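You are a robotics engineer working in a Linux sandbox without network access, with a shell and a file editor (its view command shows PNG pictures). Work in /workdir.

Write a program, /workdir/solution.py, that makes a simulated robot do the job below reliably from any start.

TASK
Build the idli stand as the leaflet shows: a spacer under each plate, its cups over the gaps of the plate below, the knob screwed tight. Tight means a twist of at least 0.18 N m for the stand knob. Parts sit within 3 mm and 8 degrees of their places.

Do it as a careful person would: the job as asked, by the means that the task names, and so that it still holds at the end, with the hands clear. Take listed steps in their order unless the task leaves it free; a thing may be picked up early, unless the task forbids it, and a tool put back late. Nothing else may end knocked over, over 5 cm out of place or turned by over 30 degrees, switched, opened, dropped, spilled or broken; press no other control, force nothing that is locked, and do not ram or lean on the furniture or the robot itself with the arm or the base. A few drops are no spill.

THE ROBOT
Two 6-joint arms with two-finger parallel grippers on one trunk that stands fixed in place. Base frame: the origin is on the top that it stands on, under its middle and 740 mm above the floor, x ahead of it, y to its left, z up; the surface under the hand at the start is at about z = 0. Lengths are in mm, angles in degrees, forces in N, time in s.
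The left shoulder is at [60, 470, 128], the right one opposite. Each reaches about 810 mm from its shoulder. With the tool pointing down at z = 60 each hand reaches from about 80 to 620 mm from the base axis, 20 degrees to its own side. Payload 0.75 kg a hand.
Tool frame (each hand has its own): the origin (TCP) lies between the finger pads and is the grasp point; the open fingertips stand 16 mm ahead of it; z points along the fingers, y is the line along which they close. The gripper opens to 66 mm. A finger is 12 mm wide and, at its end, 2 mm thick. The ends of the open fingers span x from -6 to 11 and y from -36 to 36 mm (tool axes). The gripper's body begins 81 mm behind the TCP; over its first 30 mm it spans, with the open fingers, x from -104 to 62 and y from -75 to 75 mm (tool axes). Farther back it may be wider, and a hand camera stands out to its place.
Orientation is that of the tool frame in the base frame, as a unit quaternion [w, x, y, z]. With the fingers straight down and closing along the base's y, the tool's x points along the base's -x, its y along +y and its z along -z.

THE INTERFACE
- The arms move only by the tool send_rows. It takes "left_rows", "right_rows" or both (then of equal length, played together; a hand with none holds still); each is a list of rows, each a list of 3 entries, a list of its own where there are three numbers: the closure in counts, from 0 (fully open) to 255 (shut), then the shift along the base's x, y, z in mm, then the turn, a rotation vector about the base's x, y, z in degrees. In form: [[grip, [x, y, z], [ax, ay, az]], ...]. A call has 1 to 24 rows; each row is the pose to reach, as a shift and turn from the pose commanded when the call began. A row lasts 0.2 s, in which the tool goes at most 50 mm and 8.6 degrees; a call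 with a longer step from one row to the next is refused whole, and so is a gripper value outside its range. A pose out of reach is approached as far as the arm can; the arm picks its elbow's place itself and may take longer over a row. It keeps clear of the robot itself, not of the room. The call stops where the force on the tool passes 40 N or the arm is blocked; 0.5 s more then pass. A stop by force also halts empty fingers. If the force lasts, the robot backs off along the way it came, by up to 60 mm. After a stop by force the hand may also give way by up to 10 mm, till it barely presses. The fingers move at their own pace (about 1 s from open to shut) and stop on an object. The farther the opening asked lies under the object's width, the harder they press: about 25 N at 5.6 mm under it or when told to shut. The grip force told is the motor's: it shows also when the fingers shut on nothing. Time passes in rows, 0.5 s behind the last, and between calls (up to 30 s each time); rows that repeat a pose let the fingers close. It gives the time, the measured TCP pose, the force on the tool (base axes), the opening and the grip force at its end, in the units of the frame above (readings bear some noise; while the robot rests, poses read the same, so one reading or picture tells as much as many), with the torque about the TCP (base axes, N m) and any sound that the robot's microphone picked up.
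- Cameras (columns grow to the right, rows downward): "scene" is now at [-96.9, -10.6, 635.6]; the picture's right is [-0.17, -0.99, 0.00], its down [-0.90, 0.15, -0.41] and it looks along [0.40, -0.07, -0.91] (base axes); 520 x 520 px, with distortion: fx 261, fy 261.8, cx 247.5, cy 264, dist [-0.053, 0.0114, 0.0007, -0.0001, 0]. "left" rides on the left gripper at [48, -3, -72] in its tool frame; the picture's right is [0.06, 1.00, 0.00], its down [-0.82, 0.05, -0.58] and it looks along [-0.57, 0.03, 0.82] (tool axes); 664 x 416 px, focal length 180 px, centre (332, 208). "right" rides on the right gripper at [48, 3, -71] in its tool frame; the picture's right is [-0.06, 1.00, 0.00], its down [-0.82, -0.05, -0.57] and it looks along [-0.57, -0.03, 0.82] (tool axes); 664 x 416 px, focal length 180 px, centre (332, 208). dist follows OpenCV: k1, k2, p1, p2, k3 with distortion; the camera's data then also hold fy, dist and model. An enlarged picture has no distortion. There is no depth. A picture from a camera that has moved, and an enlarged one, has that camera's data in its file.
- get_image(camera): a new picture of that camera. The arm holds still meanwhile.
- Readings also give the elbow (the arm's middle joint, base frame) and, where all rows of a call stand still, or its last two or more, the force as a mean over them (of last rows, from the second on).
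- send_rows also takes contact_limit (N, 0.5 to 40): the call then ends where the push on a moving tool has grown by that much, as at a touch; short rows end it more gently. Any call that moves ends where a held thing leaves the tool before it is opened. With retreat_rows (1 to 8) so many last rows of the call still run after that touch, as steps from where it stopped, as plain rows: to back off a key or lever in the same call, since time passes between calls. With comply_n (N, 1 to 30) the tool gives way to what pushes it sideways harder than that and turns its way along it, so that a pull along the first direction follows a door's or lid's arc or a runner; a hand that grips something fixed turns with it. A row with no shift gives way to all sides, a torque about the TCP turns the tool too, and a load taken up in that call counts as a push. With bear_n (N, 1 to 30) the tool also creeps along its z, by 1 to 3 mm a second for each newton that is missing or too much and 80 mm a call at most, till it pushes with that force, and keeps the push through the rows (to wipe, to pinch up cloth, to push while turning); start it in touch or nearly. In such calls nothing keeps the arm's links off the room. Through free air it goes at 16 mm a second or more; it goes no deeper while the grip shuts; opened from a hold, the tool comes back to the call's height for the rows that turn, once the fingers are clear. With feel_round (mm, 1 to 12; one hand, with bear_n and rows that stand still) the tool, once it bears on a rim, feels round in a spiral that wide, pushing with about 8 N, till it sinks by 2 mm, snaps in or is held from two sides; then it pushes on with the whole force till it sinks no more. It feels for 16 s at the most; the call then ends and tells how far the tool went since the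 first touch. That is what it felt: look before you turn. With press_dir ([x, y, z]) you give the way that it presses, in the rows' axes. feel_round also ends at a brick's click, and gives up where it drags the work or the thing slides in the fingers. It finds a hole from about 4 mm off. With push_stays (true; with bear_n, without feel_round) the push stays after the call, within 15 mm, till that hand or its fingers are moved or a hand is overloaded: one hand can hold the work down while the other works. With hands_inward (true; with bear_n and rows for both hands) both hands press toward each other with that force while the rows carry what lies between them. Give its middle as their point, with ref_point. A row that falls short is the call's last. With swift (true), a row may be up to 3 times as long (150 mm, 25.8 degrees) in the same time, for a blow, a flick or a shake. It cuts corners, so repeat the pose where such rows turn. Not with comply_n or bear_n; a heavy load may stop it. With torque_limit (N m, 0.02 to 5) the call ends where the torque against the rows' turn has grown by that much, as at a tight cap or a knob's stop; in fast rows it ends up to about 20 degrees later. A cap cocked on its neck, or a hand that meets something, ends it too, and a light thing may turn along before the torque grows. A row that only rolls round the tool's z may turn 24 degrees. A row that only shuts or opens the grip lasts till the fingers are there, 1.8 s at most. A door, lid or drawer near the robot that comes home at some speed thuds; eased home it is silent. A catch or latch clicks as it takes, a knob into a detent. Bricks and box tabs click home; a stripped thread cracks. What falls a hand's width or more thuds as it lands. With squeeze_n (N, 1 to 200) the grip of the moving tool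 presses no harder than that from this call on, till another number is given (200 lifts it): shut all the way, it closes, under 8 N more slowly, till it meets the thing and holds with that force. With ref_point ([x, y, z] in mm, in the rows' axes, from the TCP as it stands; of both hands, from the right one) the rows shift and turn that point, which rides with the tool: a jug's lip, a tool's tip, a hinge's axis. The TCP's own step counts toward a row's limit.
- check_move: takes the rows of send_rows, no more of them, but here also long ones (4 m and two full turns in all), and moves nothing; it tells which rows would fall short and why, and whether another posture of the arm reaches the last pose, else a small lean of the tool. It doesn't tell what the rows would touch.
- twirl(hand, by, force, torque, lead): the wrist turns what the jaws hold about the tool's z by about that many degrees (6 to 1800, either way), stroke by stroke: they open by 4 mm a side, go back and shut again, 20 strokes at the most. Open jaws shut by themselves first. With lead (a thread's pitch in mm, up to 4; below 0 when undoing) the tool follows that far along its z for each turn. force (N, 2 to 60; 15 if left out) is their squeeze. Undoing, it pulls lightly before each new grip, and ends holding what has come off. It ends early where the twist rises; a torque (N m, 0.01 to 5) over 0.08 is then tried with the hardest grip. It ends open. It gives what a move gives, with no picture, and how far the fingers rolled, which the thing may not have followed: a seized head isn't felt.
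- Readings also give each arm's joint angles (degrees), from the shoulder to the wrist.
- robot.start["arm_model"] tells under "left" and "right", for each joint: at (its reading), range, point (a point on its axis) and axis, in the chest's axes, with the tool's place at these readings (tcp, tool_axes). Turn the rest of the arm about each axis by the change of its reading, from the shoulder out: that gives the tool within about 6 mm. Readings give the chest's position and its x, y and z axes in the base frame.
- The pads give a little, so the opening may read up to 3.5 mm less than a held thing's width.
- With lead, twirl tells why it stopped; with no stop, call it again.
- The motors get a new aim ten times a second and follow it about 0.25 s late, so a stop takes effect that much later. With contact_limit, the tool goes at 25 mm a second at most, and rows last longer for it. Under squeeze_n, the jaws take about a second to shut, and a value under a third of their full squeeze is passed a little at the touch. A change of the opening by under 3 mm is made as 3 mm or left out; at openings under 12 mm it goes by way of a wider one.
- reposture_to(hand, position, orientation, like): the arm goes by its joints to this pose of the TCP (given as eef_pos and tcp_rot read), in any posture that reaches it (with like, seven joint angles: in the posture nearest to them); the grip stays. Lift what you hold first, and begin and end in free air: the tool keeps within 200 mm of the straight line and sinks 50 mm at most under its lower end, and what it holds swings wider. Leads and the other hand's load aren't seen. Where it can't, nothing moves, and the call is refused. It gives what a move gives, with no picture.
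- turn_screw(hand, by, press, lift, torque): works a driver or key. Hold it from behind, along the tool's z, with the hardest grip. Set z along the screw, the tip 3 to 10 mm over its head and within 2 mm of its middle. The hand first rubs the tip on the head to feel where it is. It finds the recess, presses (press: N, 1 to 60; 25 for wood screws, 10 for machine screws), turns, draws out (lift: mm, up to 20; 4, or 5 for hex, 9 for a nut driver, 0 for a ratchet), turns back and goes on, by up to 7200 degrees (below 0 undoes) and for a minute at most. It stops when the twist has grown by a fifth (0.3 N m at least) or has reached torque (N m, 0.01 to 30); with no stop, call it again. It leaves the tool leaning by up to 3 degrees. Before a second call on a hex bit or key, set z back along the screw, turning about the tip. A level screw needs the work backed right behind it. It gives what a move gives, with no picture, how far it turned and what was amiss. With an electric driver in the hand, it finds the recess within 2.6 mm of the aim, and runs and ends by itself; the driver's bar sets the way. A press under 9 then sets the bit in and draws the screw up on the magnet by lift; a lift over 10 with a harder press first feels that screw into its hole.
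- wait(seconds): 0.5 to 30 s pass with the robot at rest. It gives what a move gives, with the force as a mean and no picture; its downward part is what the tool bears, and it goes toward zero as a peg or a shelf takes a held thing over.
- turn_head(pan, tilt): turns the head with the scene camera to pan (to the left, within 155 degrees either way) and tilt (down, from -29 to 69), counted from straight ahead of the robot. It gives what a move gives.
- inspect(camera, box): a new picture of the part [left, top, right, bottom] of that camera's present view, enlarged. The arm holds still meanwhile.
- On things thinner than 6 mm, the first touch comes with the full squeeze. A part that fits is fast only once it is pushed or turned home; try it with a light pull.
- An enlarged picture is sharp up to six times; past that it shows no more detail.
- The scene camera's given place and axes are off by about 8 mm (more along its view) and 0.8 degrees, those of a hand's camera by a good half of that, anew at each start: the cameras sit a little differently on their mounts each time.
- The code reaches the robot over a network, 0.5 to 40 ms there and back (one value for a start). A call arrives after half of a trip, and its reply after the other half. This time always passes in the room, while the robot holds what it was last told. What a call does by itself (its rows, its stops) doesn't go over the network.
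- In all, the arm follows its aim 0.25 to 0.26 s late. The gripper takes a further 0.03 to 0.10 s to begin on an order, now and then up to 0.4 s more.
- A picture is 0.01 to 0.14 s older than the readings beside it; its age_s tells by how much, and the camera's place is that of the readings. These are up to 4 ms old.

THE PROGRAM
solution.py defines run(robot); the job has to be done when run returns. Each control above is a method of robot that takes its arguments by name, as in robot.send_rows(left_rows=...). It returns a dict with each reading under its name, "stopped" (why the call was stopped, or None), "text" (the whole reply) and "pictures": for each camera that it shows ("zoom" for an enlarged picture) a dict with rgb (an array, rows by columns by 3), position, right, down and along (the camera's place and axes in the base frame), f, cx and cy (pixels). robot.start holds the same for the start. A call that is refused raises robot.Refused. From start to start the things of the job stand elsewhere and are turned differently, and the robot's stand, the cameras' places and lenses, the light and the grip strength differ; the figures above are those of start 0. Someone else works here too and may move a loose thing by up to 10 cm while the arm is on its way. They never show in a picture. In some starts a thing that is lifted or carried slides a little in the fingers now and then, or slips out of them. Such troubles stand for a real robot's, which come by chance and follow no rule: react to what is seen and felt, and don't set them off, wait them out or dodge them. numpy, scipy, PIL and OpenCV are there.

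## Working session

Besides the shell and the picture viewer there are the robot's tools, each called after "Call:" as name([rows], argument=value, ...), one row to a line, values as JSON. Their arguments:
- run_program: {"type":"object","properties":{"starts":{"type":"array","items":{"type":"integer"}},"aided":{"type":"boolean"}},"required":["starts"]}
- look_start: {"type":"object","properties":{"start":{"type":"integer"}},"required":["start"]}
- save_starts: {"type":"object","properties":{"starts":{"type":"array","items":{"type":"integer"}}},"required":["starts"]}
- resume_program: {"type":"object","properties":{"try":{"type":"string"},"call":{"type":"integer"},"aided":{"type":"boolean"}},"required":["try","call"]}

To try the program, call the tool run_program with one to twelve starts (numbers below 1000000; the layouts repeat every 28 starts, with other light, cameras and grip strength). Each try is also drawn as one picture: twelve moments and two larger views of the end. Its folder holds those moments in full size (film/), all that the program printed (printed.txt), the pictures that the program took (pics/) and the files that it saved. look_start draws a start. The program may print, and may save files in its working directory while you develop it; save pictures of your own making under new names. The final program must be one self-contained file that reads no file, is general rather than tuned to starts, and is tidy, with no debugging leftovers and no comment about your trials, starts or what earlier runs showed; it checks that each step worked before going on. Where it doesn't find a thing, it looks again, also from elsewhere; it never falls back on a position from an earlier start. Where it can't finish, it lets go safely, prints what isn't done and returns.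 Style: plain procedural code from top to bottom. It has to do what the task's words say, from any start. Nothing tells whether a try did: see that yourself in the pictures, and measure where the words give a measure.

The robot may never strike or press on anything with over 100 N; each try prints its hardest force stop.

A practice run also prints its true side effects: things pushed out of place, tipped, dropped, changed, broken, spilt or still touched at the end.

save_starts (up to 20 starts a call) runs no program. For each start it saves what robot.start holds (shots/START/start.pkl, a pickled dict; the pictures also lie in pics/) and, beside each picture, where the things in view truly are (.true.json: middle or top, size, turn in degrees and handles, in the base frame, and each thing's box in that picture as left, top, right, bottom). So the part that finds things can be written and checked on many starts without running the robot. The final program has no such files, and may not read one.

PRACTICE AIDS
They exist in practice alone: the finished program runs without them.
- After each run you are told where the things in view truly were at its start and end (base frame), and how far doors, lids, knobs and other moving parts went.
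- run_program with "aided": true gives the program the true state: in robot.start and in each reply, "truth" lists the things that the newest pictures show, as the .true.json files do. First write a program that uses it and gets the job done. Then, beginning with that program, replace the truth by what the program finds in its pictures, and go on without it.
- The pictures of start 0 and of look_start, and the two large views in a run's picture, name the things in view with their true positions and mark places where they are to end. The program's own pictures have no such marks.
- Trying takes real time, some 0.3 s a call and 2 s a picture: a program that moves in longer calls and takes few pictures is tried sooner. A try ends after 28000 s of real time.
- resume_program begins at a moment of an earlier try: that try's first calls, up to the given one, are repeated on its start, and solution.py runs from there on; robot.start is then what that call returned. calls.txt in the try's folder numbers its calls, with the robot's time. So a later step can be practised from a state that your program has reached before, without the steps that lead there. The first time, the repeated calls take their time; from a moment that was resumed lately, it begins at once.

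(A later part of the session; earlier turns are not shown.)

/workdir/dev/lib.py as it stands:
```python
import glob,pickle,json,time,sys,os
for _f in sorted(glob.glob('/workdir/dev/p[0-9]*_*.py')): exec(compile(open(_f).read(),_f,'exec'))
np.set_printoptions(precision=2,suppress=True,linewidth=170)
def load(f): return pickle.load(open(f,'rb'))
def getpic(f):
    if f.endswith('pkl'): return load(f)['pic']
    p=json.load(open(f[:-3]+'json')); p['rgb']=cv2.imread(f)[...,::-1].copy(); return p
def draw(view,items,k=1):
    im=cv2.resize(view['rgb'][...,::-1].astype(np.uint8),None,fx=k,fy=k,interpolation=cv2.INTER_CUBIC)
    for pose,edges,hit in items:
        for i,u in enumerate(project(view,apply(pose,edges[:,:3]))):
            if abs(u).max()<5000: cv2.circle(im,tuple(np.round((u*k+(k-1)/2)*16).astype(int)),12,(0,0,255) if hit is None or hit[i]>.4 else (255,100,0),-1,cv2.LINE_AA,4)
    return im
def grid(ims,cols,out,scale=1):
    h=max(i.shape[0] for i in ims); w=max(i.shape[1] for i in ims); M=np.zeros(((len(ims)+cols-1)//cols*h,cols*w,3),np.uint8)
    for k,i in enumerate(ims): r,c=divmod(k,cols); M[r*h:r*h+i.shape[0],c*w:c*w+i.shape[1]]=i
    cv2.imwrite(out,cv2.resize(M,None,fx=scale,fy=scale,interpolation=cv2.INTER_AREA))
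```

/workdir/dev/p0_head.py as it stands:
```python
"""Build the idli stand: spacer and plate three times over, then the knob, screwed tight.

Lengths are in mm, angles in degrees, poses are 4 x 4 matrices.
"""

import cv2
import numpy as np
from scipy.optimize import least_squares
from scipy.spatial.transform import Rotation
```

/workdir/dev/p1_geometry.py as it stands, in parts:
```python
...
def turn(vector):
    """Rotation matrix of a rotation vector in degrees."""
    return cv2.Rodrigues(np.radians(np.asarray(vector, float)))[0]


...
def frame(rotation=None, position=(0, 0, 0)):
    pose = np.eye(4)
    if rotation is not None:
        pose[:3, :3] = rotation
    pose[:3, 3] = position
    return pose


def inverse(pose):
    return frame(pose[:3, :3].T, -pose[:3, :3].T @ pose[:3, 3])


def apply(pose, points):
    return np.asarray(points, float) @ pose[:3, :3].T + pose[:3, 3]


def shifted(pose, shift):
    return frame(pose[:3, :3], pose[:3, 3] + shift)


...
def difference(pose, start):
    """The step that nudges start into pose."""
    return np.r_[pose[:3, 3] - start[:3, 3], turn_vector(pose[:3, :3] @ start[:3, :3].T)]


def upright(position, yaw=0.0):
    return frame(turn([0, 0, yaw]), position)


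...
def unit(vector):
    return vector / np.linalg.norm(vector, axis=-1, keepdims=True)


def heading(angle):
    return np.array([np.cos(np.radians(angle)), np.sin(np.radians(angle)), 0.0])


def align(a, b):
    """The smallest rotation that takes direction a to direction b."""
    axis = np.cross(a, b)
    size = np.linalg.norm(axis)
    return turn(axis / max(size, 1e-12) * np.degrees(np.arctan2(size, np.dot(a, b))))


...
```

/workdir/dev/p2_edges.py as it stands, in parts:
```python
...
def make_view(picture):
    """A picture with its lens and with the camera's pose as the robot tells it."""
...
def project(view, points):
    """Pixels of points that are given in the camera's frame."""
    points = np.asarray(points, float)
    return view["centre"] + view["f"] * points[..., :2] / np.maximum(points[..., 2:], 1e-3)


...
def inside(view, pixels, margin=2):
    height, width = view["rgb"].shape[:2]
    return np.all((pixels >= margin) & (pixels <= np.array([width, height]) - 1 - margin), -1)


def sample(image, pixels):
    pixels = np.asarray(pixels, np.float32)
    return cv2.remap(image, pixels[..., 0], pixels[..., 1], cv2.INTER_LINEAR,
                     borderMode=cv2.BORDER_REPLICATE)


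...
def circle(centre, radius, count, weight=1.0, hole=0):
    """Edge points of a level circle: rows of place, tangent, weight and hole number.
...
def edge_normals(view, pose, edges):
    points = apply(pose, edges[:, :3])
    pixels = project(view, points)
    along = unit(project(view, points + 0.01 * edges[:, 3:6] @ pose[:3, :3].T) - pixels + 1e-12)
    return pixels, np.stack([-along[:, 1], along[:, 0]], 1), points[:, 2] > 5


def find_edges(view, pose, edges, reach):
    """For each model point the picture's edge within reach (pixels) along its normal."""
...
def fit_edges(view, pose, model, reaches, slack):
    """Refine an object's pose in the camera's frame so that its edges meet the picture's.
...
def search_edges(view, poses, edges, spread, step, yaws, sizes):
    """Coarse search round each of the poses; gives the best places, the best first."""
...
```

```bash
cd /workdir; d=$(ls -d runs/* | tail -1); grep -v "^right\|^chest\|^head" $d/printed.txt | cut -c1-400
```

```text
[ 71. 222.  30.] [ 0.  0. -1.] left hand would fall short: row 1 (row 1: the arm would meet the robot's body; short by 61.0 mm and 12.0 degrees; no clear posture reaches the last pose from here; it does with the tool turned by [-1.0, 15.0, 0.0] degrees about the base axes)
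[ 71. 222.  30.] [ 0.  0. -1.] left hand would fall short: row 1 (row 1: the arm would meet the robot's body; short by 68.0 mm and 1.0 degrees; no clear posture reaches the last pose from here; it does with the tool turned by [0.0, 15.0, 0.0] degrees about the base axes)
[ 71. 222.  30.] [ 0.02 -0.34 -0.94] left hand would fall short: row 1 (row 1: the arm would meet the robot's body; short by 53.0 mm and 10.0 degrees; no clear posture reaches the last pose from here; it does with the tool turned by [-1.0, 14.0, -5.0] degrees about the base axes)
[ 71. 222.  30.] [-0.26 -0.34 -0.91] every row is in reach
[ 71. 222. 100.] [ 0.  0. -1.] left hand would fall short: row 1 (row 1: the arm would meet the robot's body; short by 55.0 mm and 12.0 degrees; no clear posture reaches the last pose from here; it does with the tool turned by [-1.0, 15.0, 0.0] degrees about the base axes)
[ 71. 222. 100.] [ 0.  0. -1.] left hand would fall short: row 1 (row 1: the arm would meet the robot's body; short by 63.0 mm and 1.0 degrees; no clear posture reaches the last pose from here; it does with the tool turned by [0.0, 15.0, 0.0] degrees about the base axes)
[ 71. 222. 100.] [ 0.02 -0.34 -0.94] left hand would fall short: row 1 (row 1: the arm would meet the robot's body; short by 48.0 mm and 10.0 degrees; no clear posture reaches the last pose from here; it does with the tool turned by [-1.0, 14.0, -5.0] degrees about the base axes)
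[ 71. 222. 100.] [-0.26 -0.34 -0.91] every row is in reach
[ 71. 222. 260.] [ 0.  0. -1.] left hand would fall short: row 1 (row 1: the arm would meet the robot's body; short by 49.0 mm and 12.0 degrees; no clear posture reaches the last pose from here; it does with the tool turned by [-1.0, 15.0, 0.0] degrees about the base axes)
[ 71. 222. 260.] [ 0.  0. -1.] left hand would fall short: row 1 (row 1: the arm would meet the robot's body; short by 56.0 mm and 1.0 degrees; no clear posture reaches the last pose from here; it does with the tool turned by [0.0, 15.0, 0.0] degrees about the base axes)
[ 71. 222. 260.] [ 0.02 -0.34 -0.94] left hand would fall short: row 1 (row 1: the arm would meet the robot's body; short by 42.0 mm and 10.0 degrees; no clear posture reaches the last pose from here; it does with the tool turned by [-1.0, 14.0, -5.0] degrees about the base axes)
[ 71. 222. 260.] [-0.26 -0.34 -0.91] every row is in reach
[115. 168.  30.] [ 0.  0. -1.] left hand would fall short: row 1 (row 1: the arm would meet the robot's body; short by 21.0 mm and 4.0 degrees; no clear posture reaches the last pose from here; it does with the tool turned by [-3.0, 15.0, 0.0] degrees about the base axes)
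[115. 168.  30.] [ 0.  0. -1.] left hand would fall short: row 1 (row 1: the arm would meet the robot's body; short by 30.0 mm and 0.0 degrees; no clear posture reaches the last pose from here; it does with the tool turned by [-11.0, 11.0, 0.0] degrees about the base axes)
[115. 168.  30.] [ 0.06 -0.34 -0.94] left hand would fall short: row 1 (row 1: the arm would meet the robot's body; short by 19.0 mm and 3.0 degrees; no clear posture reaches the last pose from here; it does with the tool turned by [-2.0, 14.0, -5.0] degrees about the base axes)
[115. 168.  30.] [-0.21 -0.37 -0.91] every row is in reach
[166. -59. 180.] [ 0.  0. -1.] left hand would fall short: row 1 (row 1: the arm would meet the robot's body; short by 31.0 mm and 4.0 degrees; no clear posture reaches the last pose from here; it does with the tool turned by [-12.0, 8.0, 0.0] degrees about the base axes)
[166. -59. 180.] [ 0.  0. -1.] left hand would fall short: row 1 (row 1: the arm would meet the robot's body; short by 42.0 mm and 0.0 degrees; no clear posture reaches the last pose from here; it does with the tool turned by [-30.0, 0.0, -1.0] degrees about the base axes)
[166. -59. 180.] [ 0.07 -0.34 -0.94] left hand would fall short: row 1 (row 1: the arm would meet the robot's body; short by 31.0 mm and 4.0 degrees; no clear posture reaches the last pose from here; it does with the tool turned by [-3.0, 14.0, -5.0] degrees about the base axes)
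[166. -59. 180.] [-0.2  -0.37 -0.91] every row is in reach
[185.   0. 180.] [ 0.  0. -1.] every row is in reach
[185.   0. 180.] [ 0.  0. -1.] every row is in reach
[185.   0. 180.] [ 0.09 -0.33 -0.94] every row is in reach
[185.   0. 180.] [-0.18 -0.38 -0.91] every row is in reach
[100. 270.  30.] [ 0.  0. -1.] left hand would fall short: row 1 (row 1: the arm would meet the robot's body; short by 7.0 mm and 1.0 degrees; no clear posture reaches the last pose from here; it does with the tool turned by [-3.0, 15.0, 0.0] degrees about the base axes)
[100. 270.  30.] [ 0.  0. -1.] left hand would fall short: row 1 (row 1: the arm would meet the robot's body; short by 14.0 mm and 0.0 degrees; no clear posture reaches the last pose from here; it does with the tool turned by [-15.0, 0.0, 0.0] degrees about the base axes)
[100. 270.  30.] [ 0.07 -0.34 -0.94] left hand would fall short: row 1 (row 1: the arm would meet the robot's body; short by 4.0 mm and 1.0 degrees; no clear posture reaches the last pose from here; it does with the tool turned by [-3.0, 14.0, -5.0] degrees about the base axes)
[100. 270.  30.] [-0.2  -0.37 -0.91] every row is in reach
[-50. 250.  30.] [ 0.  0. -1.] left hand would fall short: row 1 (row 1: the arm would meet the robot's body; short by 184.0 mm and 41.0 degrees; no clear posture reaches the last pose from here)
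[-50. 250.  30.] [ 0.  0. -1.] left hand would fall short: row 1 (row 1: the arm would meet the robot's body; short by 191.0 mm and 3.0 degrees; no clear posture reaches the last pose from here)
[-50. 250.  30.] [-0.15 -0.31 -0.94] left hand would fall short: row 1 (row 1: the arm would meet the robot's body; short by 162.0 mm and 36.0 degrees; no clear posture reaches the last pose from here)
[-50. 250.  30.] [-0.39 -0.17 -0.91] left hand would fall short: row 1 (row 1: the arm would meet the robot's body; short by 98.0 mm and 30.0 degrees; no clear posture reaches the last pose from here; it does with the tool turned by [-12.0, 28.0, 0.0] degrees about the base axes)
[200. -70. 180.] [ 0.  0. -1.] left hand would fall short: row 1 (row 1: the arm is stretched; short by 5.0 mm and 1.0 degrees; no clear posture reaches the last pose from here; it does with the tool turned by [-15.0, -4.0, 0.0] degrees about the base axes)
[200. -70. 180.] [ 0.  0. -1.] left hand would fall short: row 1 (row 1: the arm is stretched; short by 7.0 mm and 0.0 degrees; no clear posture reaches the last pose from here; it does with the tool turned by [-15.0, 0.0, 0.0] degrees about the base axes)
[200. -70. 180.] [ 0.09 -0.33 -0.94] every row is in reach
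[200. -70. 180.] [-0.18 -0.38 -0.91] every row is in reach
time: 7.6
left_eef_pos: [140.6, 227.1, 106.7]
left_tcp_rot: [0.003, 0.589, 0.808, -0.004]
left_force: [0.2, 0.4, 0.5]
left_moment: [0.04, -0.01, 0.03]
left_gripper_width: 66.1
left_gripper_force: 0.0
left_joint angles: [71.5, -14.6, 0.0, 129.7, 0.3, 64.4, -0.8]
left_elbow: [54.1, 487.0, 433.1]
left joints allow a turn about the tool's z of: [170.0, -170.0]
time: 8.5
left_eef_pos: [118.2, 224.4, 102.4]
left_tcp_rot: [0.004, 0.625, 0.78, -0.003]
left_force: [0.6, -1.1, 0.4]
left_moment: [0.05, 0.05, -0.02]
left_gripper_width: 66.1
left_gripper_force: 0.0
left_joint angles: [76.6, -14.8, 0.0, 130.7, 0.1, 63.6, -0.8]
left_elbow: [55.8, 488.0, 433.1]
left hand out of reach, approached as far as the arm can: row 2 (row 2: the arm would meet the robot's body; short by 23.0 mm and 5.0 degrees)
left joints allow a turn about the tool's z of: [170.0, -170.0]
it found no way there; nothing moved
```

```bash
cd /workdir; cat > dev/cal2.py <<'E'
exec(open('/workdir/dev/lib.py').read())
ALL=load('dev/cal.pkl')
J=[0,1,3,4,5,6]
def chain(m,q):
    T=np.eye(4); ax=[];pt=[]
    for j in J:
        a,p=np.array(m['axis'][j]),np.array(m['point'][j])
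        ax.append(T[:3,:3]@a); pt.append(apply(T,p)+[0,0,128])
        R=turn(a*(q[j]-m['at'][j])); T=T@frame(R,p-R@p)
    T=T@frame(np.array(m['tool_axes']).T,m['tcp']); T[2,3]+=128
    return T,np.array(ax),np.array(pt)
def grav(m,q):
    T,ax,pt=chain(m,q)
    masses=[((pt[1]+pt[2])/2,.8,1),((pt[2]+pt[4])/2,.7,2),(apply(T,[0,0,-110]),.8,4)]
    return np.array([sum(ax[j]@np.cross((c-pt[j])/1000,[0,0,-9.8*w]) for c,w,k in masses if k>=j) for j in range(6)])
for (run,h),(D,m) in ALL.items():
    D=[d for d in D if d[4]>.5]
    G=[grav(m,d[0]) for d in D]
    mount=inverse(D[0][1])@D[0][2]
    print(run,h,len(D),'fk vs read',np.abs([difference(chain(m,d[0])[0],d[1]) for d in D]).max(0))
    for flex in (0,1):
        def res(x):
            out=[]
            for d,g in zip(D,G):
                q=d[0].copy(); q[J]+=x[:6]+flex*x[12:18]*g
                Tt=chain(m,q)[0]@inverse(chain(m,d[0])[0])@d[2]@frame(turn(x[9:12]),x[6:9])
                e=difference(d[3],Tt); e[:3]+=np.radians(np.cross(e[3:],d[3][:3,:3]@[0,0,130.]))
                out.append(e*[1,1,1,3,3,3])
            return np.r_[np.ravel(out),x[:6]/5,x[6:9]/6,x[9:12]/.5,x[12:18]/.5]
        s=least_squares(res,np.zeros(18)); r=s.fun[:6*len(D)].reshape(-1,6)/[1,1,1,3,3,3]
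        print('   ',s.x[:6],s.x[6:12],s.x[12:],'rms',r.std(0))
E
python3 dev/cal2.py
```

```text
runs/006_start0 left 17 fk vs read [0.39 0.36 0.53 0.15 0.11 0.16]
    [ 1.81  1.05 -0.68 -4.85 -2.07 -2.55] [-4.85  0.86 -1.49  0.27 -0.09  0.01] [0. 0. 0. 0. 0. 0.] rms [0.83 0.67 0.36 0.15 0.2  0.16]
    [ 1.82  1.33 -0.87 -4.85 -1.99 -2.54] [-4.82  0.83 -2.12  0.15 -0.07  0.02] [-0.   -0.02  0.02  0.08 -0.11  0.  ] rms [0.8  0.68 0.33 0.17 0.19 0.16]
runs/006_start0 right 43 fk vs read [0.55 0.45 0.83 0.14 0.13 0.13]
    [-0.41  0.15 -0.46  0.99  1.01 -8.27] [-6.74  1.23  1.89  0.24 -0.08 -0.09] [0. 0. 0. 0. 0. 0.] rms [0.66 0.9  0.98 0.15 0.18 0.2 ]
    [-0.39  0.41 -2.78  0.85  0.93 -8.18] [-6.57  1.6   1.44  0.19  0.02 -0.03] [ 0.   -0.04  0.7  -0.14 -0.14  0.  ] rms [0.66 0.77 0.56 0.16 0.19 0.18]
runs/006_start2 left 22 fk vs read [0.7  0.56 0.56 0.16 0.13 0.11]
    [ 0.67  0.26  0.52 -0.78 -1.79  1.64] [ 0.74 -0.45  7.73 -0.59  0.14  0.07] [0. 0. 0. 0. 0. 0.] rms [0.35 0.46 0.23 0.23 0.13 0.12]
    [ 0.69 -0.27  0.79 -0.82 -1.82  1.67] [ 0.63 -0.91  8.81 -0.39  0.16  0.09] [-0.    0.05 -0.04 -0.13 -0.1   0.  ] rms [0.33 0.42 0.24 0.18 0.15 0.12]
runs/006_start2 right 42 fk vs read [0.56 0.53 0.66 0.13 0.17 0.19]
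    [-0.8  -0.03  0.38  2.86 -1.6   1.21] [ 3.31  1.07  4.83  0.06  0.04 -0.01] [0. 0. 0. 0. 0. 0.] rms [0.49 1.38 0.55 0.22 0.13 0.35]
    [-0.77 -0.33  0.51  2.83 -1.58  1.26] [3.21 1.09 5.33 0.12 0.06 0.01] [ 0.    0.04 -0.01  0.2  -0.23  0.  ] rms [0.46 1.38 0.43 0.21 0.15 0.34]
runs/006_start8 left 26 fk vs read [0.52 0.48 0.8  0.18 0.11 0.11]
    [-0.6   0.19 -0.57  3.21 -1.86 -2.33] [-0.77 -2.14 -5.15  0.18  0.54  0.42] [0. 0. 0. 0. 0. 0.] rms [0.65 0.86 0.44 0.23 0.16 0.13]
    [-0.6   0.13  0.5   3.23 -1.97 -2.34] [-0.78 -1.69 -5.47  0.2   0.55  0.43] [-0.    0.01 -0.27 -0.12 -0.02  0.  ] rms [0.65 0.85 0.42 0.22 0.16 0.13]
runs/006_start8 right 43 fk vs read [0.63 0.45 0.48 0.09 0.11 0.15]
    [ 0.3  -0.03  0.2  -0.55 -1.17  0.38] [ 3.05 -0.63 -9.21 -0.3  -0.1  -0.01] [0. 0. 0. 0. 0. 0.] rms [0.51 1.03 0.28 0.15 0.12 0.12]
    [ 0.32 -0.27  0.54 -0.56 -1.17  0.42] [ 2.95 -0.68 -8.83 -0.24 -0.08 -0.  ] [ 0.    0.03 -0.09  0.09  0.01  0.  ] rms [0.51 1.01 0.23 0.15 0.13 0.12]
```

```bash
cd /workdir; cat > /tmp/t.py <<'E'
exec(open('/workdir/dev/lib.py').read())
ims=[]
for s in (0,2,8):
    for h in ('left','right'):
        v=make_view(getpic(f'runs/006_start{s}/{h}_fingers.pkl')); ims.append((255*(v['rgb'][...,::-1]/255)**.5).astype(np.uint8))
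grid(ims,2,'pics/a.png')
E
python3 /tmp/t.py
```

```text
(no output)
```

View /workdir/pics/a.png

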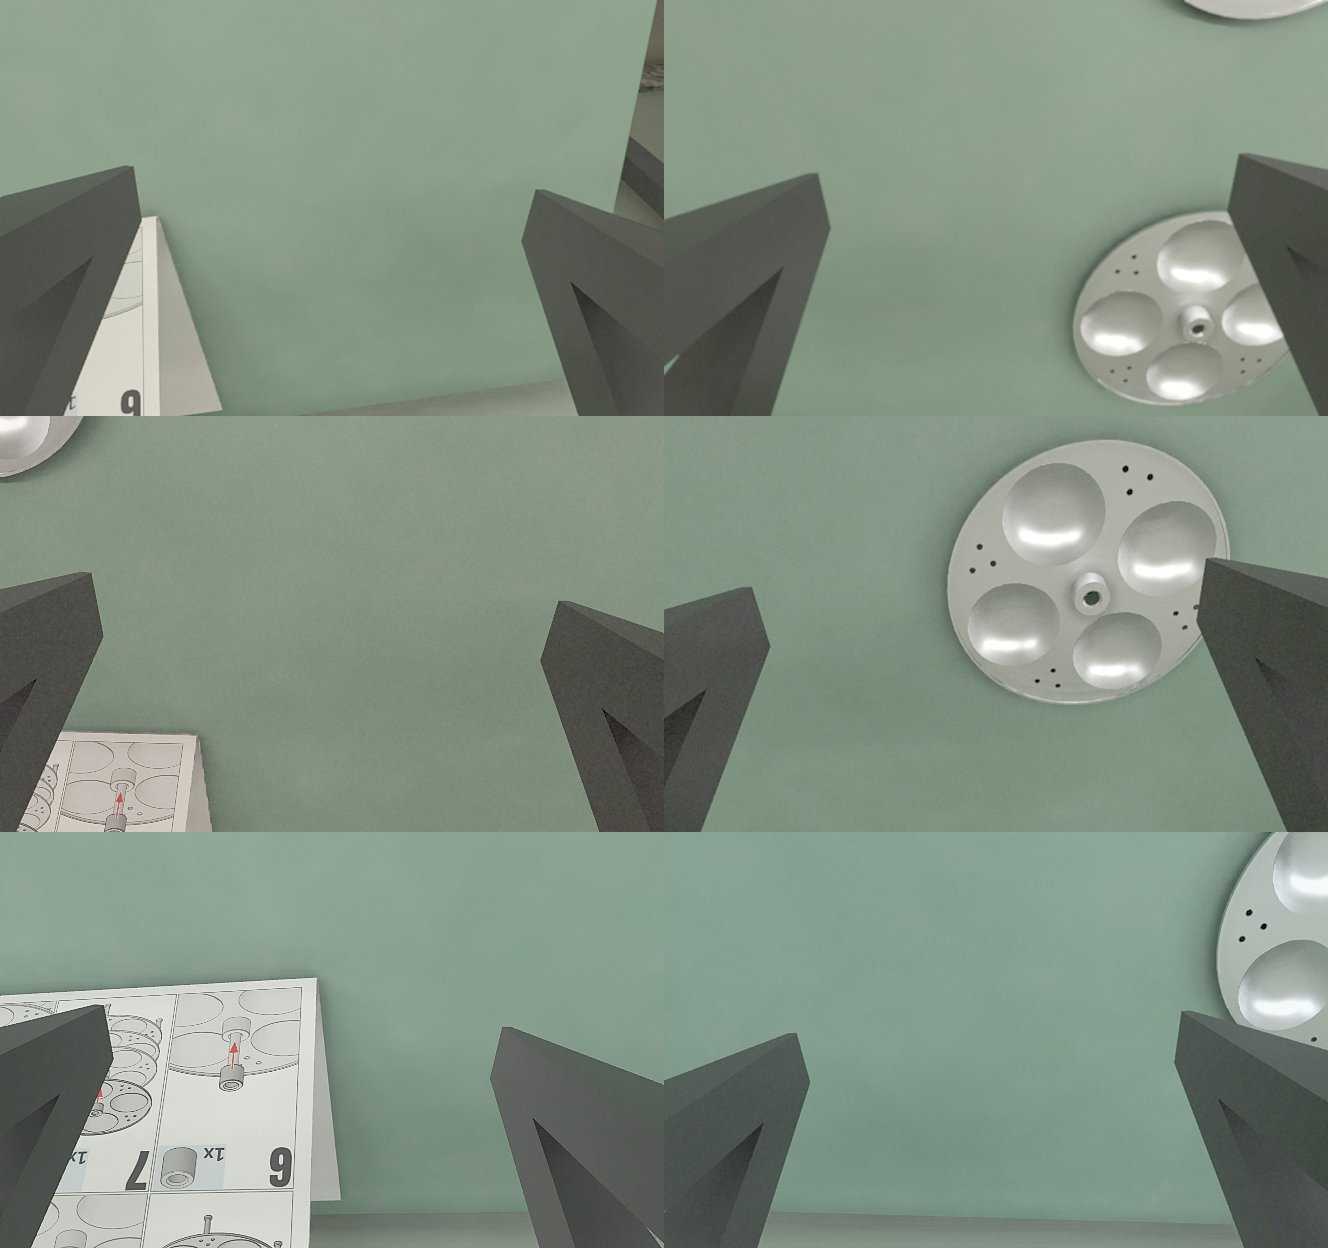

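```bash
cd /workdir; cat > /tmp/t.py <<'E'
exec(open('/workdir/dev/lib.py').read())
def read_pose(r,h):
    w,x,y,z=r[h+'_tcp_rot']; return frame(Rotation.from_quat([x,y,z,w]).as_matrix(),r[h+'_eef_pos'])
C=[[(133,166),(141,221),(536,189),(521,241)],[(153,173),(166,228),(575,154),(563,209)],[(91,157),(103,219),(559,185),(540,245)],[(88,171),(106,230),(543,142),(532,205)],[(104,172),(114,226),(503,194),(490,246)],[(133,201),(146,250),(518,179),(510,231)]]
EST=np.array([[-4.85,.86,-1.49,.27,-.09,.01],[-6.74,1.23,1.89,.24,-.08,-.09],[.74,-.45,7.73,-.59,.14,.07],[3.31,1.07,4.83,.06,.04,0],[-.77,-2.14,-5.15,.18,.54,.42],[3.05,-.63,-9.21,-.3,-.1,0]])
V=[];M=[];Wd=[]
for s in (0,2,8):
    for h in ('left','right'):
        d=load(f'runs/006_start{s}/{h}_fingers.pkl'); v=make_view(d['pic']); V.append(v); M.append(inverse(read_pose(d['r'],h))@v['told']); Wd.append(d['r'][h+'_gripper_width'])
print(Wd)
def mount(k,x): return M[k]@frame(turn(x[3:]),x[:3])
def res(z):
    xa,za,xb,zb=z[:4]; X=z[4:].reshape(6,6); o=[]
    for k in range(6):
        P=np.array([[xa,-33,za],[xb,-33,zb],[xa,33,za],[xb,33,zb]])
        o+=[(project(V[k],apply(inverse(mount(k,X[k])),P))-C[k]).ravel(),(X[k]-EST[k])/[1,1,1,.3,.3,.3]]
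    return np.concatenate(o)
z=least_squares(res,np.r_[6,16,-6,16,EST.ravel()]).x; print(z[:4]); print(z[4:].reshape(6,6)-EST, np.abs(res(z)).max())
X=z[4:].reshape(6,6)
def fm(p):
    out=[]
    for sg in (-1,1):
        A=np.array([p[0],33*sg,p[1]]);B=np.array([p[2],33*sg,p[3]])
        for a,b,n in ((A,B,12),(B,B+[p[4],0,-24],20),(A+[0,sg*p[5],0],A+[p[6],sg*p[7],-12],16)):
            t=np.linspace(.12,.88,n)[:,None]; out.append(np.c_[a+t*(b-a),np.tile(unit(b-a),(n,1)),np.ones(n),np.zeros(n)])
    return np.vstack(out)
p=np.r_[z[:4],-6,2,3,10]; p0=p.copy()
for reach in (12,8,4,2,2):
    E=[find_edges(V[k],inverse(mount(k,X[k])),fm(p),reach) for k in range(6)]
    def res(z):
        X=z[8:].reshape(6,6); o=[(z[:8]-p0)/10]
        for k in range(6):
            t,n,f,c,s=E[k]; o+=[((project(V[k],apply(inverse(mount(k,X[k])),fm(z[:8])[:,:3]))-t)*n).sum(1)*f,(X[k]-EST[k])/[1,1,1,.3,.3,.3]*.5]
        return np.concatenate(o)
    z=least_squares(res,np.r_[p,X.ravel()],loss='soft_l1',f_scale=.5).x; p=z[:8]; X=z[8:].reshape(6,6); print(p,res(z).std())
print(X-EST)
grid([draw(V[k],[(inverse(mount(k,X[k])),fm(p),None)]) for k in (0,3)],2,'pics/a.png')
E
python3 /tmp/t.py
```

```text
[65.9, 65.9, 66.1, 66.1, 66.1, 66.1]
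[ 9.55 15.16 -0.46 15.36]
[[ 3.5  -0.15 -1.88  0.07  0.62  0.07]
 [ 1.3   0.9  -1.84 -0.15  0.35 -0.25]
 [ 0.39 -1.48  1.96  0.16  0.06 -0.29]
 [-0.55  0.6   1.92 -0.11 -0.07  0.24]
 [ 2.63  0.92  0.24 -0.11  0.47 -0.24]
 [-2.26 -0.4  -0.12  0.09 -0.37 -0.05]] 3.4990831387429764
[10.41 15.48 -0.04 15.57 -3.94 -0.97  2.56  1.71] 0.6633657907899007
[ 9.99 15.4  -0.16 15.5  -4.05  0.4   3.13  3.74] 0.43980442425326804
[10.16 15.43 -0.16 15.49 -4.05  0.73  3.02  3.84] 0.3058845536966659
[10.13 15.41 -0.19 15.45 -4.05  0.73  3.12  3.51] 0.3232821261417454
[10.16 15.43 -0.13 15.49 -4.07  0.73  3.11  3.66] 0.3279803571410525
[[ 5.28 -0.48 -2.3   0.07 -0.22 -0.16]
 [ 2.71  0.54 -2.22 -0.13 -0.35 -0.57]
 [ 0.63 -2.44  1.72 -0.27 -0.04 -0.29]
 [-1.49 -0.35  1.64 -0.49  0.47  0.42]
 [ 4.14  1.55  0.31  0.48 -0.21 -0.32]
 [-3.58  0.7  -0.05  0.86  0.3   0.11]]
```

View /workdir/pics/a.png

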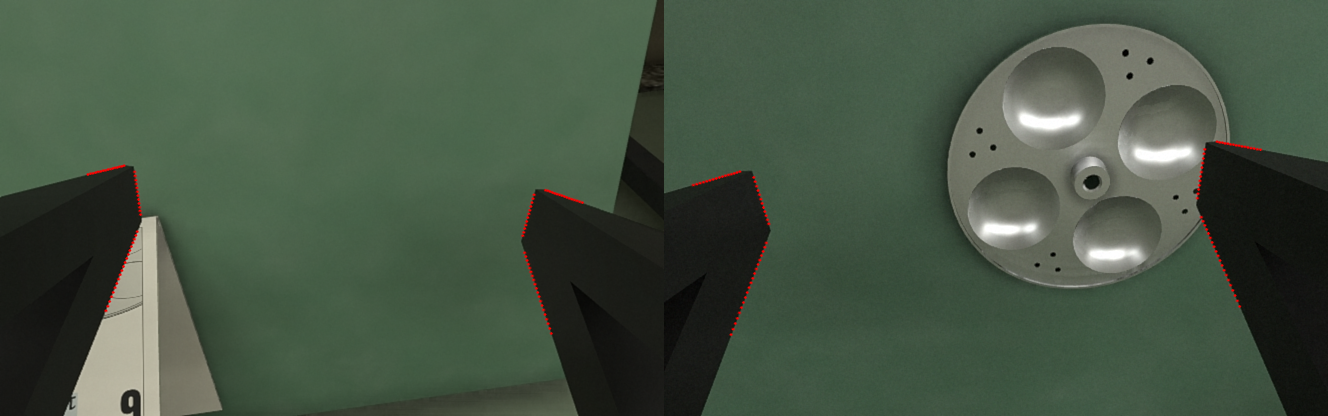

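```bash
cd /workdir; cat > dev/p3_things.py <<'E'
# ---------------------------------------------------------------- fingers, spacers and the knob

def line(start, end, count, weight=1.0):
    """Edge points of a straight line; the thing lies to its left in the picture."""
    start, end = np.asarray(start, float), np.asarray(end, float)
    points = start + np.linspace(0.1, 0.9, count)[:, None] * (end - start)
    return np.c_[points, np.tile(unit(end - start), (count, 1)), np.full(count, weight), np.zeros(count)]


def finger_edges():
    """Outline of the open fingertips in the tool frame."""
    near, far = np.array([TIP_NEAR, 33, TIP_AHEAD]), np.array([TIP_FAR, 33, TIP_AHEAD])
    strokes = [(near + [3.1, 3.66, -12], near + [0, 0.73, 0], 16), (near, far, 12),
               (far, far + [-4.07, 0, -24], 20)]
    mirror = np.array([1, -1, 1])
    return np.vstack([line(a, b, n) for a, b, n in strokes]
                     + [line(b * mirror, a * mirror, n) for a, b, n in strokes])


def cylinder_outline(pose, radius, low, high, weight=1.0, ends=(True, True)):
    """Outline of a cylinder along z, as the camera sees it."""
    eye = inverse(pose)[:3, 3]
    parts = []
    for height, outward, wanted in ((low, -1, ends[0]), (high, 1, ends[1])):
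        ring = circle(height * UP, radius, 48, weight)
        side_shows = ring[:, :2] @ eye[:2] > radius ** 2
        face_shows = (eye[2] - height) * outward > 0
        ring[:, 3:6] *= 1 if eye[2] > height else -1
        parts.append(ring[wanted & (side_shows != face_shows)])
    if np.hypot(*eye[:2]) > radius:
        toward = np.degrees(np.arctan2(eye[1], eye[0]))
        half = np.degrees(np.arccos(radius / np.hypot(*eye[:2])))
        right, left = radius * heading(toward + half), radius * heading(toward - half)
        parts += [line(right + low * UP, right + high * UP, 14, weight),
                  line(left + high * UP, left + low * UP, 14, weight)]
    return np.vstack(parts)


def knob_edges(pose):
    """Outline of the knob; its origin is the middle of the neck's end."""
    eye = inverse(pose)[:3, 3]
    neck = cylinder_outline(pose, KNOB_NECK_RADIUS, 0, KNOB_NECK, 1.0, (True, False))
    head = cylinder_outline(pose, KNOB_RADIUS, KNOB_NECK, KNOB_HEIGHT - 0.4, 0.4)
    if eye[2] > KNOB_NECK:
        share = (KNOB_NECK - neck[:, 2:3]) / (eye[2] - neck[:, 2:3])
        crossing = neck[:, :2] + share * (eye[:2] - neck[:, :2])
        neck = neck[np.linalg.norm(crossing, axis=1) > KNOB_RADIUS + 0.5]
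    return np.vstack([neck, head])


def search_dark(view, pose, edges, spread, step):
    """Shift pose (across and along the sight) till the outline best encloses something black."""
    pixels, normals, _ = edge_normals(view, pose, edges)
    points = apply(pose, edges[:, :3])
    sight = unit(points.mean(0))
    axes = align(UP, sight)
    scale = view["f"] / points[:, 2].mean()
    grey = cv2.GaussianBlur(view["rgb"].mean(2), (0, 0), max(0.4 * step * scale, 0.5))
    tone = np.log(grey + 15)
    across = np.arange(-spread[0], spread[0] + step / 2, step)
    best = (-np.inf, pose)
    for depth in np.arange(-spread[1], spread[1] + step, 2 * step):
        x, y = (grid.ravel() for grid in np.meshgrid(across, across))
        shifts = np.stack([x, y, np.full_like(x, depth)], 1) @ axes.T
        pixels = project(view, points + shifts[:, None])
        inner, outer = (sample(tone, pixels + side * step * scale * normals) for side in (-1, 1))
        scores = (np.clip(outer - inner, -0.6, 0.6) * inside(view, pixels)) @ edges[:, 6]
        if scores.max() > best[0]:
            best = (scores.max(), shifted(pose, shifts[scores.argmax()]))
    return best[1]


def find_fingers(view, guess):
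    """The tool's pose in the frame of its camera, from the open fingertips."""
    edges = finger_edges()
    pose = search_dark(view, guess, edges, (12, 20), 1.0)
    fit = fit_edges(view, pose, edges, (2, 1.5, 1, 0.6, 0.4), (20, 0.3))
    return fit if fit["score"] > 0.5 else None


def find_knob(view, guess, spread=15, depth=15, lean=2.0):
    """The knob's pose in the camera's frame near guess, or None."""
    pose = search_dark(view, guess, knob_edges(guess), (spread, depth), 1.0)
    fit = fit_edges(view, pose, knob_edges, (3, 2, 1.5, 1, 1, 0.8), (30, lean))
    middle = project(view, apply(fit["pose"], [[0, 0, KNOB_NECK]]))[None]
    black = sample(view["rgb"], middle).mean() < 0.75 * np.percentile(view["rgb"].mean(2), 80)
    return fit if fit["score"] > 0.35 and black else None


FACE_EDGES = np.vstack([circle(SPACER_HEIGHT * UP, 8.55, 60), circle(SPACER_HEIGHT * UP, 5.65, 40)])


def spacer_edges(pose):
    """Top face, bore and outline of a spacer; its origin is the middle of its underside."""
    eye = inverse(pose)[:3, 3]
    bore = circle((SPACER_HEIGHT - 1.15) * UP, 4.5, 32, 0.7)
    rise = eye - bore[:, :3]
    clear = np.linalg.norm(bore[:, :2] + rise[:, :2] * 1.15 / rise[:, 2:], axis=1) < 5.4
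    shoulder = circle((SPACER_HEIGHT - 0.45) * UP, 9.0, 60, 0.5)
    near = shoulder[:, :2] @ unit(eye[:2]) > -2
    return np.vstack([FACE_EDGES, bore[clear], shoulder[near],
                      cylinder_outline(pose, 9.0, 0.45, SPACER_HEIGHT - 0.45, 0.5, (True, False))])


def find_spacer(view, guess, spread=12, depth=0.12, lean=2.0):
    """A spacer's pose in the camera's frame near guess, or None."""
    top = frame(position=SPACER_HEIGHT * UP)
    tilts = [(0, 0)] + [1.5 * lean * heading(angle)[:2] for angle in range(0, 360, 60) if lean > 3]
    poses = [guess @ top @ frame(turn([x, y, 0])) for x, y in tilts]
    sizes = 1.025 ** np.arange(-round(depth / 0.025), round(depth / 0.025) + 1)
    places = search_edges(view, poses, FACE_EDGES, spread, 0.35, [0], sizes)
    fits = [fit_edges(view, place @ inverse(top), spacer_edges, (0.6, 0.4, 0.3, 0.2, 0.2), (10, lean))
            for place in places[:7]]
    fit = max(fits, key=lambda each: each["score"])
    return fit if fit["score"] > 0.4 else None


E
cat >> dev/p0_head.py <<'E'
# The parts. A plate's origin is the middle of its flat upper face.
PLATE_RADIUS = 86.0
PLATE_REST = 11.5           # upper face of a plate that lies on the table
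BASE_REST = 29.5            # upper face of the base's own plate
HUB_RADIUS, HUB_TOP = 11.0, 12.5
ROD_TOP = 129.3             # over the base's plate
SPACER_RADIUS, SPACER_HEIGHT = 9.0, 16.0
KNOB_RADIUS, KNOB_HEIGHT, KNOB_NECK_RADIUS, KNOB_NECK = 15.6, 33.0, 10.0, 19.0

# The corners of a fingertip in the tool frame.
TIP_NEAR, TIP_FAR, TIP_AHEAD = 10.16, -0.13, 15.45


E
cat > /tmp/t.py <<'E'
exec(open('/workdir/dev/lib.py').read())
def read_pose(r,h):
    w,x,y,z=r[h+'_tcp_rot']; return frame(Rotation.from_quat([x,y,z,w]).as_matrix(),r[h+'_eef_pos'])
E=[]
for s in range(14):
    st=load(f'shots/{s}/start.pkl')
    for h in ('left','right'):
        v=make_view(st['pictures'][h]); g=inverse(v['told'])@read_pose(st,h)
        f=find_fingers(v,g); E.append((inverse(g)@f['pose'])[:3,3]) if f else print('none',s,h)
E=np.array(E); print(E.mean(0),E.std(0),abs(E).max(0))
ims=[]
for n,P in (('hz',[300,254,0]),('iz',[300,254,0])):
    v=make_view(getpic(f'runs/005_start0/{n}.pkl')); t0=time.time(); f=find_spacer(v,inverse(v['told'])@upright(P),15,.12,6)
    T=v['told']@f['pose']; print(f['score'],T[:3,3],np.degrees(T[:2,2]),np.sqrt(np.diag(f['covariance'])),time.time()-t0); ims.append(draw(v,[(f['pose'],spacer_edges(f['pose']),f['hit'])]))
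for n in ('jz','kz'):
    v=make_view(getpic(f'runs/005_start0/{n}.pkl')); t0=time.time(); f=find_knob(v,inverse(v['told'])@upright([356,13,0]),18,20,6)
    T=v['told']@f['pose']; print(f['score'],T[:3,3],np.degrees(T[:2,2]),np.sqrt(np.diag(f['covariance'])),time.time()-t0); v['rgb']=255*(v['rgb']/255)**.6; ims.append(draw(v,[(f['pose'],knob_edges(f['pose']),None)]))
grid(ims,2,'pics/a.png')
E
python3 /tmp/t.py
```

```text
[-1.34 -0.32  1.19] [4.11 2.84 4.07] [11.27  6.84  8.75]
0.715780015473265 [291.41 254.12   1.68] [1.53 0.14] [0.57 0.51 0.23 2.03 3.23 5.49] 0.23874163627624512
0.6790013810001121 [302.67 264.23  -3.72] [4.16 2.64] [0.04 0.05 0.17 0.34 5.49 2.41] 0.23694515228271484
0.49111114981120724 [365.23  19.92  -8.27] [0.93 2.23] [0.22 0.35 0.89 1.79 5.4  2.71] 0.25064516067504883
0.5294689696823521 [369.26  21.92  -6.6 ] [ 2.83 -0.74] [0.22 0.27 0.84 0.88 5.95 1.04] 0.26404786109924316
```

View /workdir/pics/a.png

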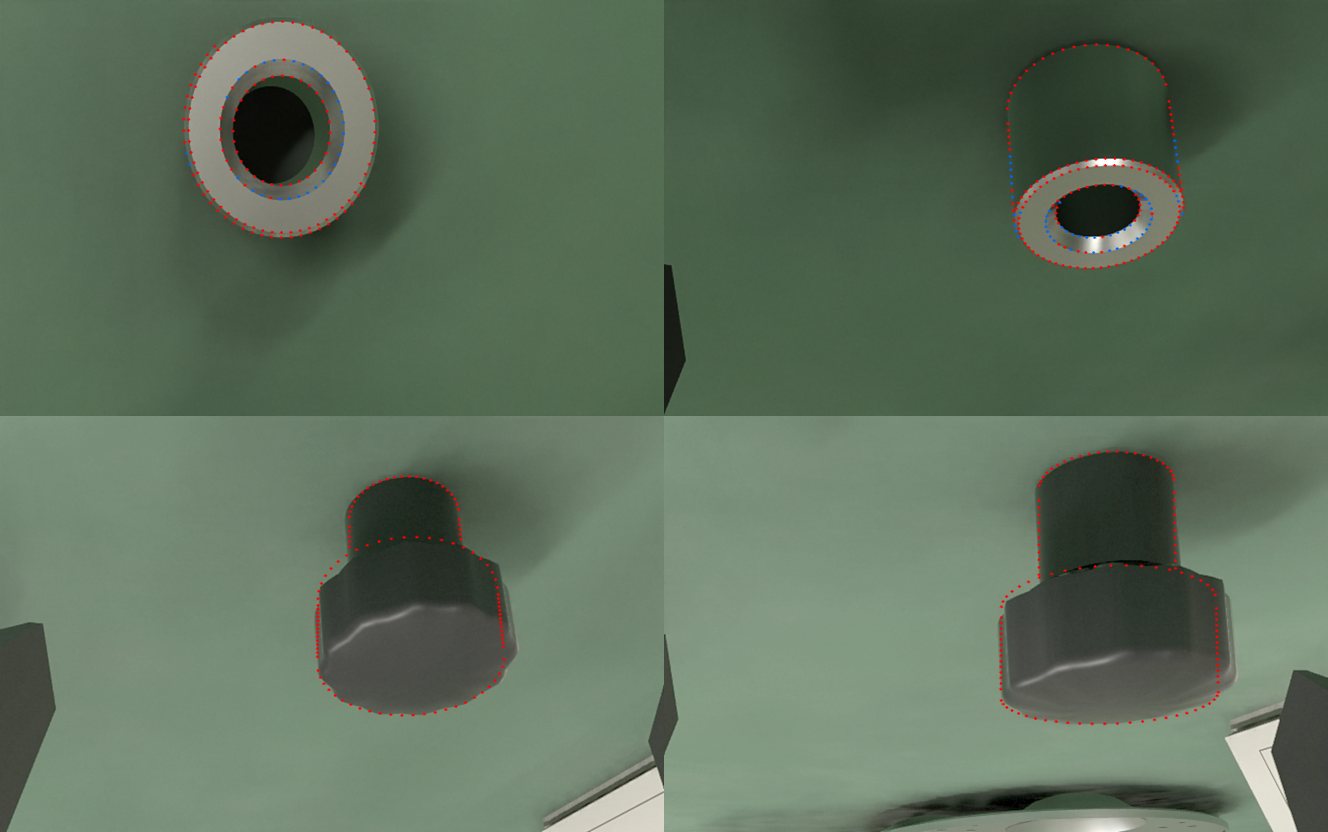

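```bash
cd /workdir; sed -i 's/TIP_NEAR, TIP_FAR, TIP_AHEAD = .*/TIP_NEAR, TIP_FAR, TIP_AHEAD = 8.6, -1.7, 16.0/' dev/p0_head.py; cat > /tmp/t.py <<'E'
exec(open('/workdir/dev/lib.py').read())
V=[make_view(getpic(f'runs/005_start0/{n}.pkl')) for n in ('jz','kz')]
out=[]
for rn in (8.5,9,9.5,10):
  for hn in (17,18,19,20):
    KNOB_NECK_RADIUS=rn; KNOB_NECK=hn; KNOB_RADIUS=15.7
    F=[find_knob(v,inverse(v['told'])@upright([356,13,0]),18,20,6) for v in V]
    out.append((sum(f['score'] for f in F),rn,hn,F)); print(rn,hn,[round(f['score'],2) for f in F],[(v['told']@f['pose'])[:3,3] for v,f in zip(V,F)])
_,KNOB_NECK_RADIUS,KNOB_NECK,F=max(out,key=lambda o:o[0]); ims=[]
for v,f in zip(V,F):
    v['rgb']=255*(v['rgb']/255)**.6; ims.append(draw(v,[(f['pose'],knob_edges(f['pose']),f['hit'] if len(f['hit'])==len(knob_edges(f['pose'])) else None)],2)[:700,550:1250])
grid(ims,2,'pics/a.png')
# spacer inner radius
for n in ('hz','iz'):
    v=make_view(getpic(f'runs/005_start0/{n}.pkl')); f=find_spacer(v,inverse(v['told'])@upright([300,254,0]),15,.12,6)
    for e in (FACE_EDGES[:60],FACE_EDGES[60:]):
        px,_,_=edge_normals(v,f['pose'],e); t,nn,fo,_,_=find_edges(v,f['pose'],e,4); print(np.median(((t-px)*nn).sum(1)[fo])/v['f']*f['pose'][2,3])
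E
python3 /tmp/t.py
```

```text
8.5 17 [0.48, 0.4] [array([364.13,  22.8 ,  -6.78]), array([369.05,  24.16,  -6.  ])]
8.5 18 [0.48, 0.41] [array([364.08,  22.85,  -6.71]), array([369.1 ,  24.13,  -6.02])]
8.5 19 [0.48, 0.43] [array([364.05,  22.87,  -6.69]), array([368.48,  24.59,  -5.76])]
8.5 20 [0.48, 0.44] [array([363.97,  22.93,  -6.62]), array([368.86,  24.28,  -5.91])]
9 17 [0.51, 0.47] [array([364.38,  21.98,  -7.13]), array([369.45,  23.03,  -6.48])]
9 18 [0.52, 0.46] [array([364.3 ,  22.19,  -6.72]), array([369.18,  23.25,  -6.35])]
9 19 [0.53, 0.51] [array([364.24,  22.27,  -6.6 ]), array([368.95,  23.41,  -6.27])]
9 20 [0.52, 0.49] [array([364.14,  22.39,  -6.45]), array([369.49,  22.89,  -6.57])]
9.5 17 [0.5, 0.44] [array([364.87,  20.9 ,  -7.93]), array([370.1 ,  21.91,  -7.02])]
9.5 18 [0.49, 0.48] [array([364.93,  20.88,  -7.95]), array([368.22,  23.56,  -5.87])]
9.5 19 [0.54, 0.46] [array([364.85,  20.93,  -7.87]), array([370.01,  21.96,  -6.98])]
9.5 20 [0.62, 0.55] [array([364.92,  20.73,  -7.89]), array([369.74,  21.98,  -6.81])]
10 17 [0.5, 0.53] [array([364.97,  20.12,  -8.5 ]), array([368.22,  22.83,  -6.01])]
10 18 [0.51, 0.58] [array([365.07,  20.04,  -8.45]), array([368.54,  22.56,  -6.19])]
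10 19 [0.5, 0.54] [array([365.31,  19.82,  -8.47]), array([369.12,  22.03,  -6.53])]
10 20 [0.51, 0.53] [array([365.  ,  20.06,  -8.46]), array([369.07,  22.09,  -6.5 ])]
-0.0034457864361811235
0.08992084272384403
0.000928919552879808
0.06662988419355251
```

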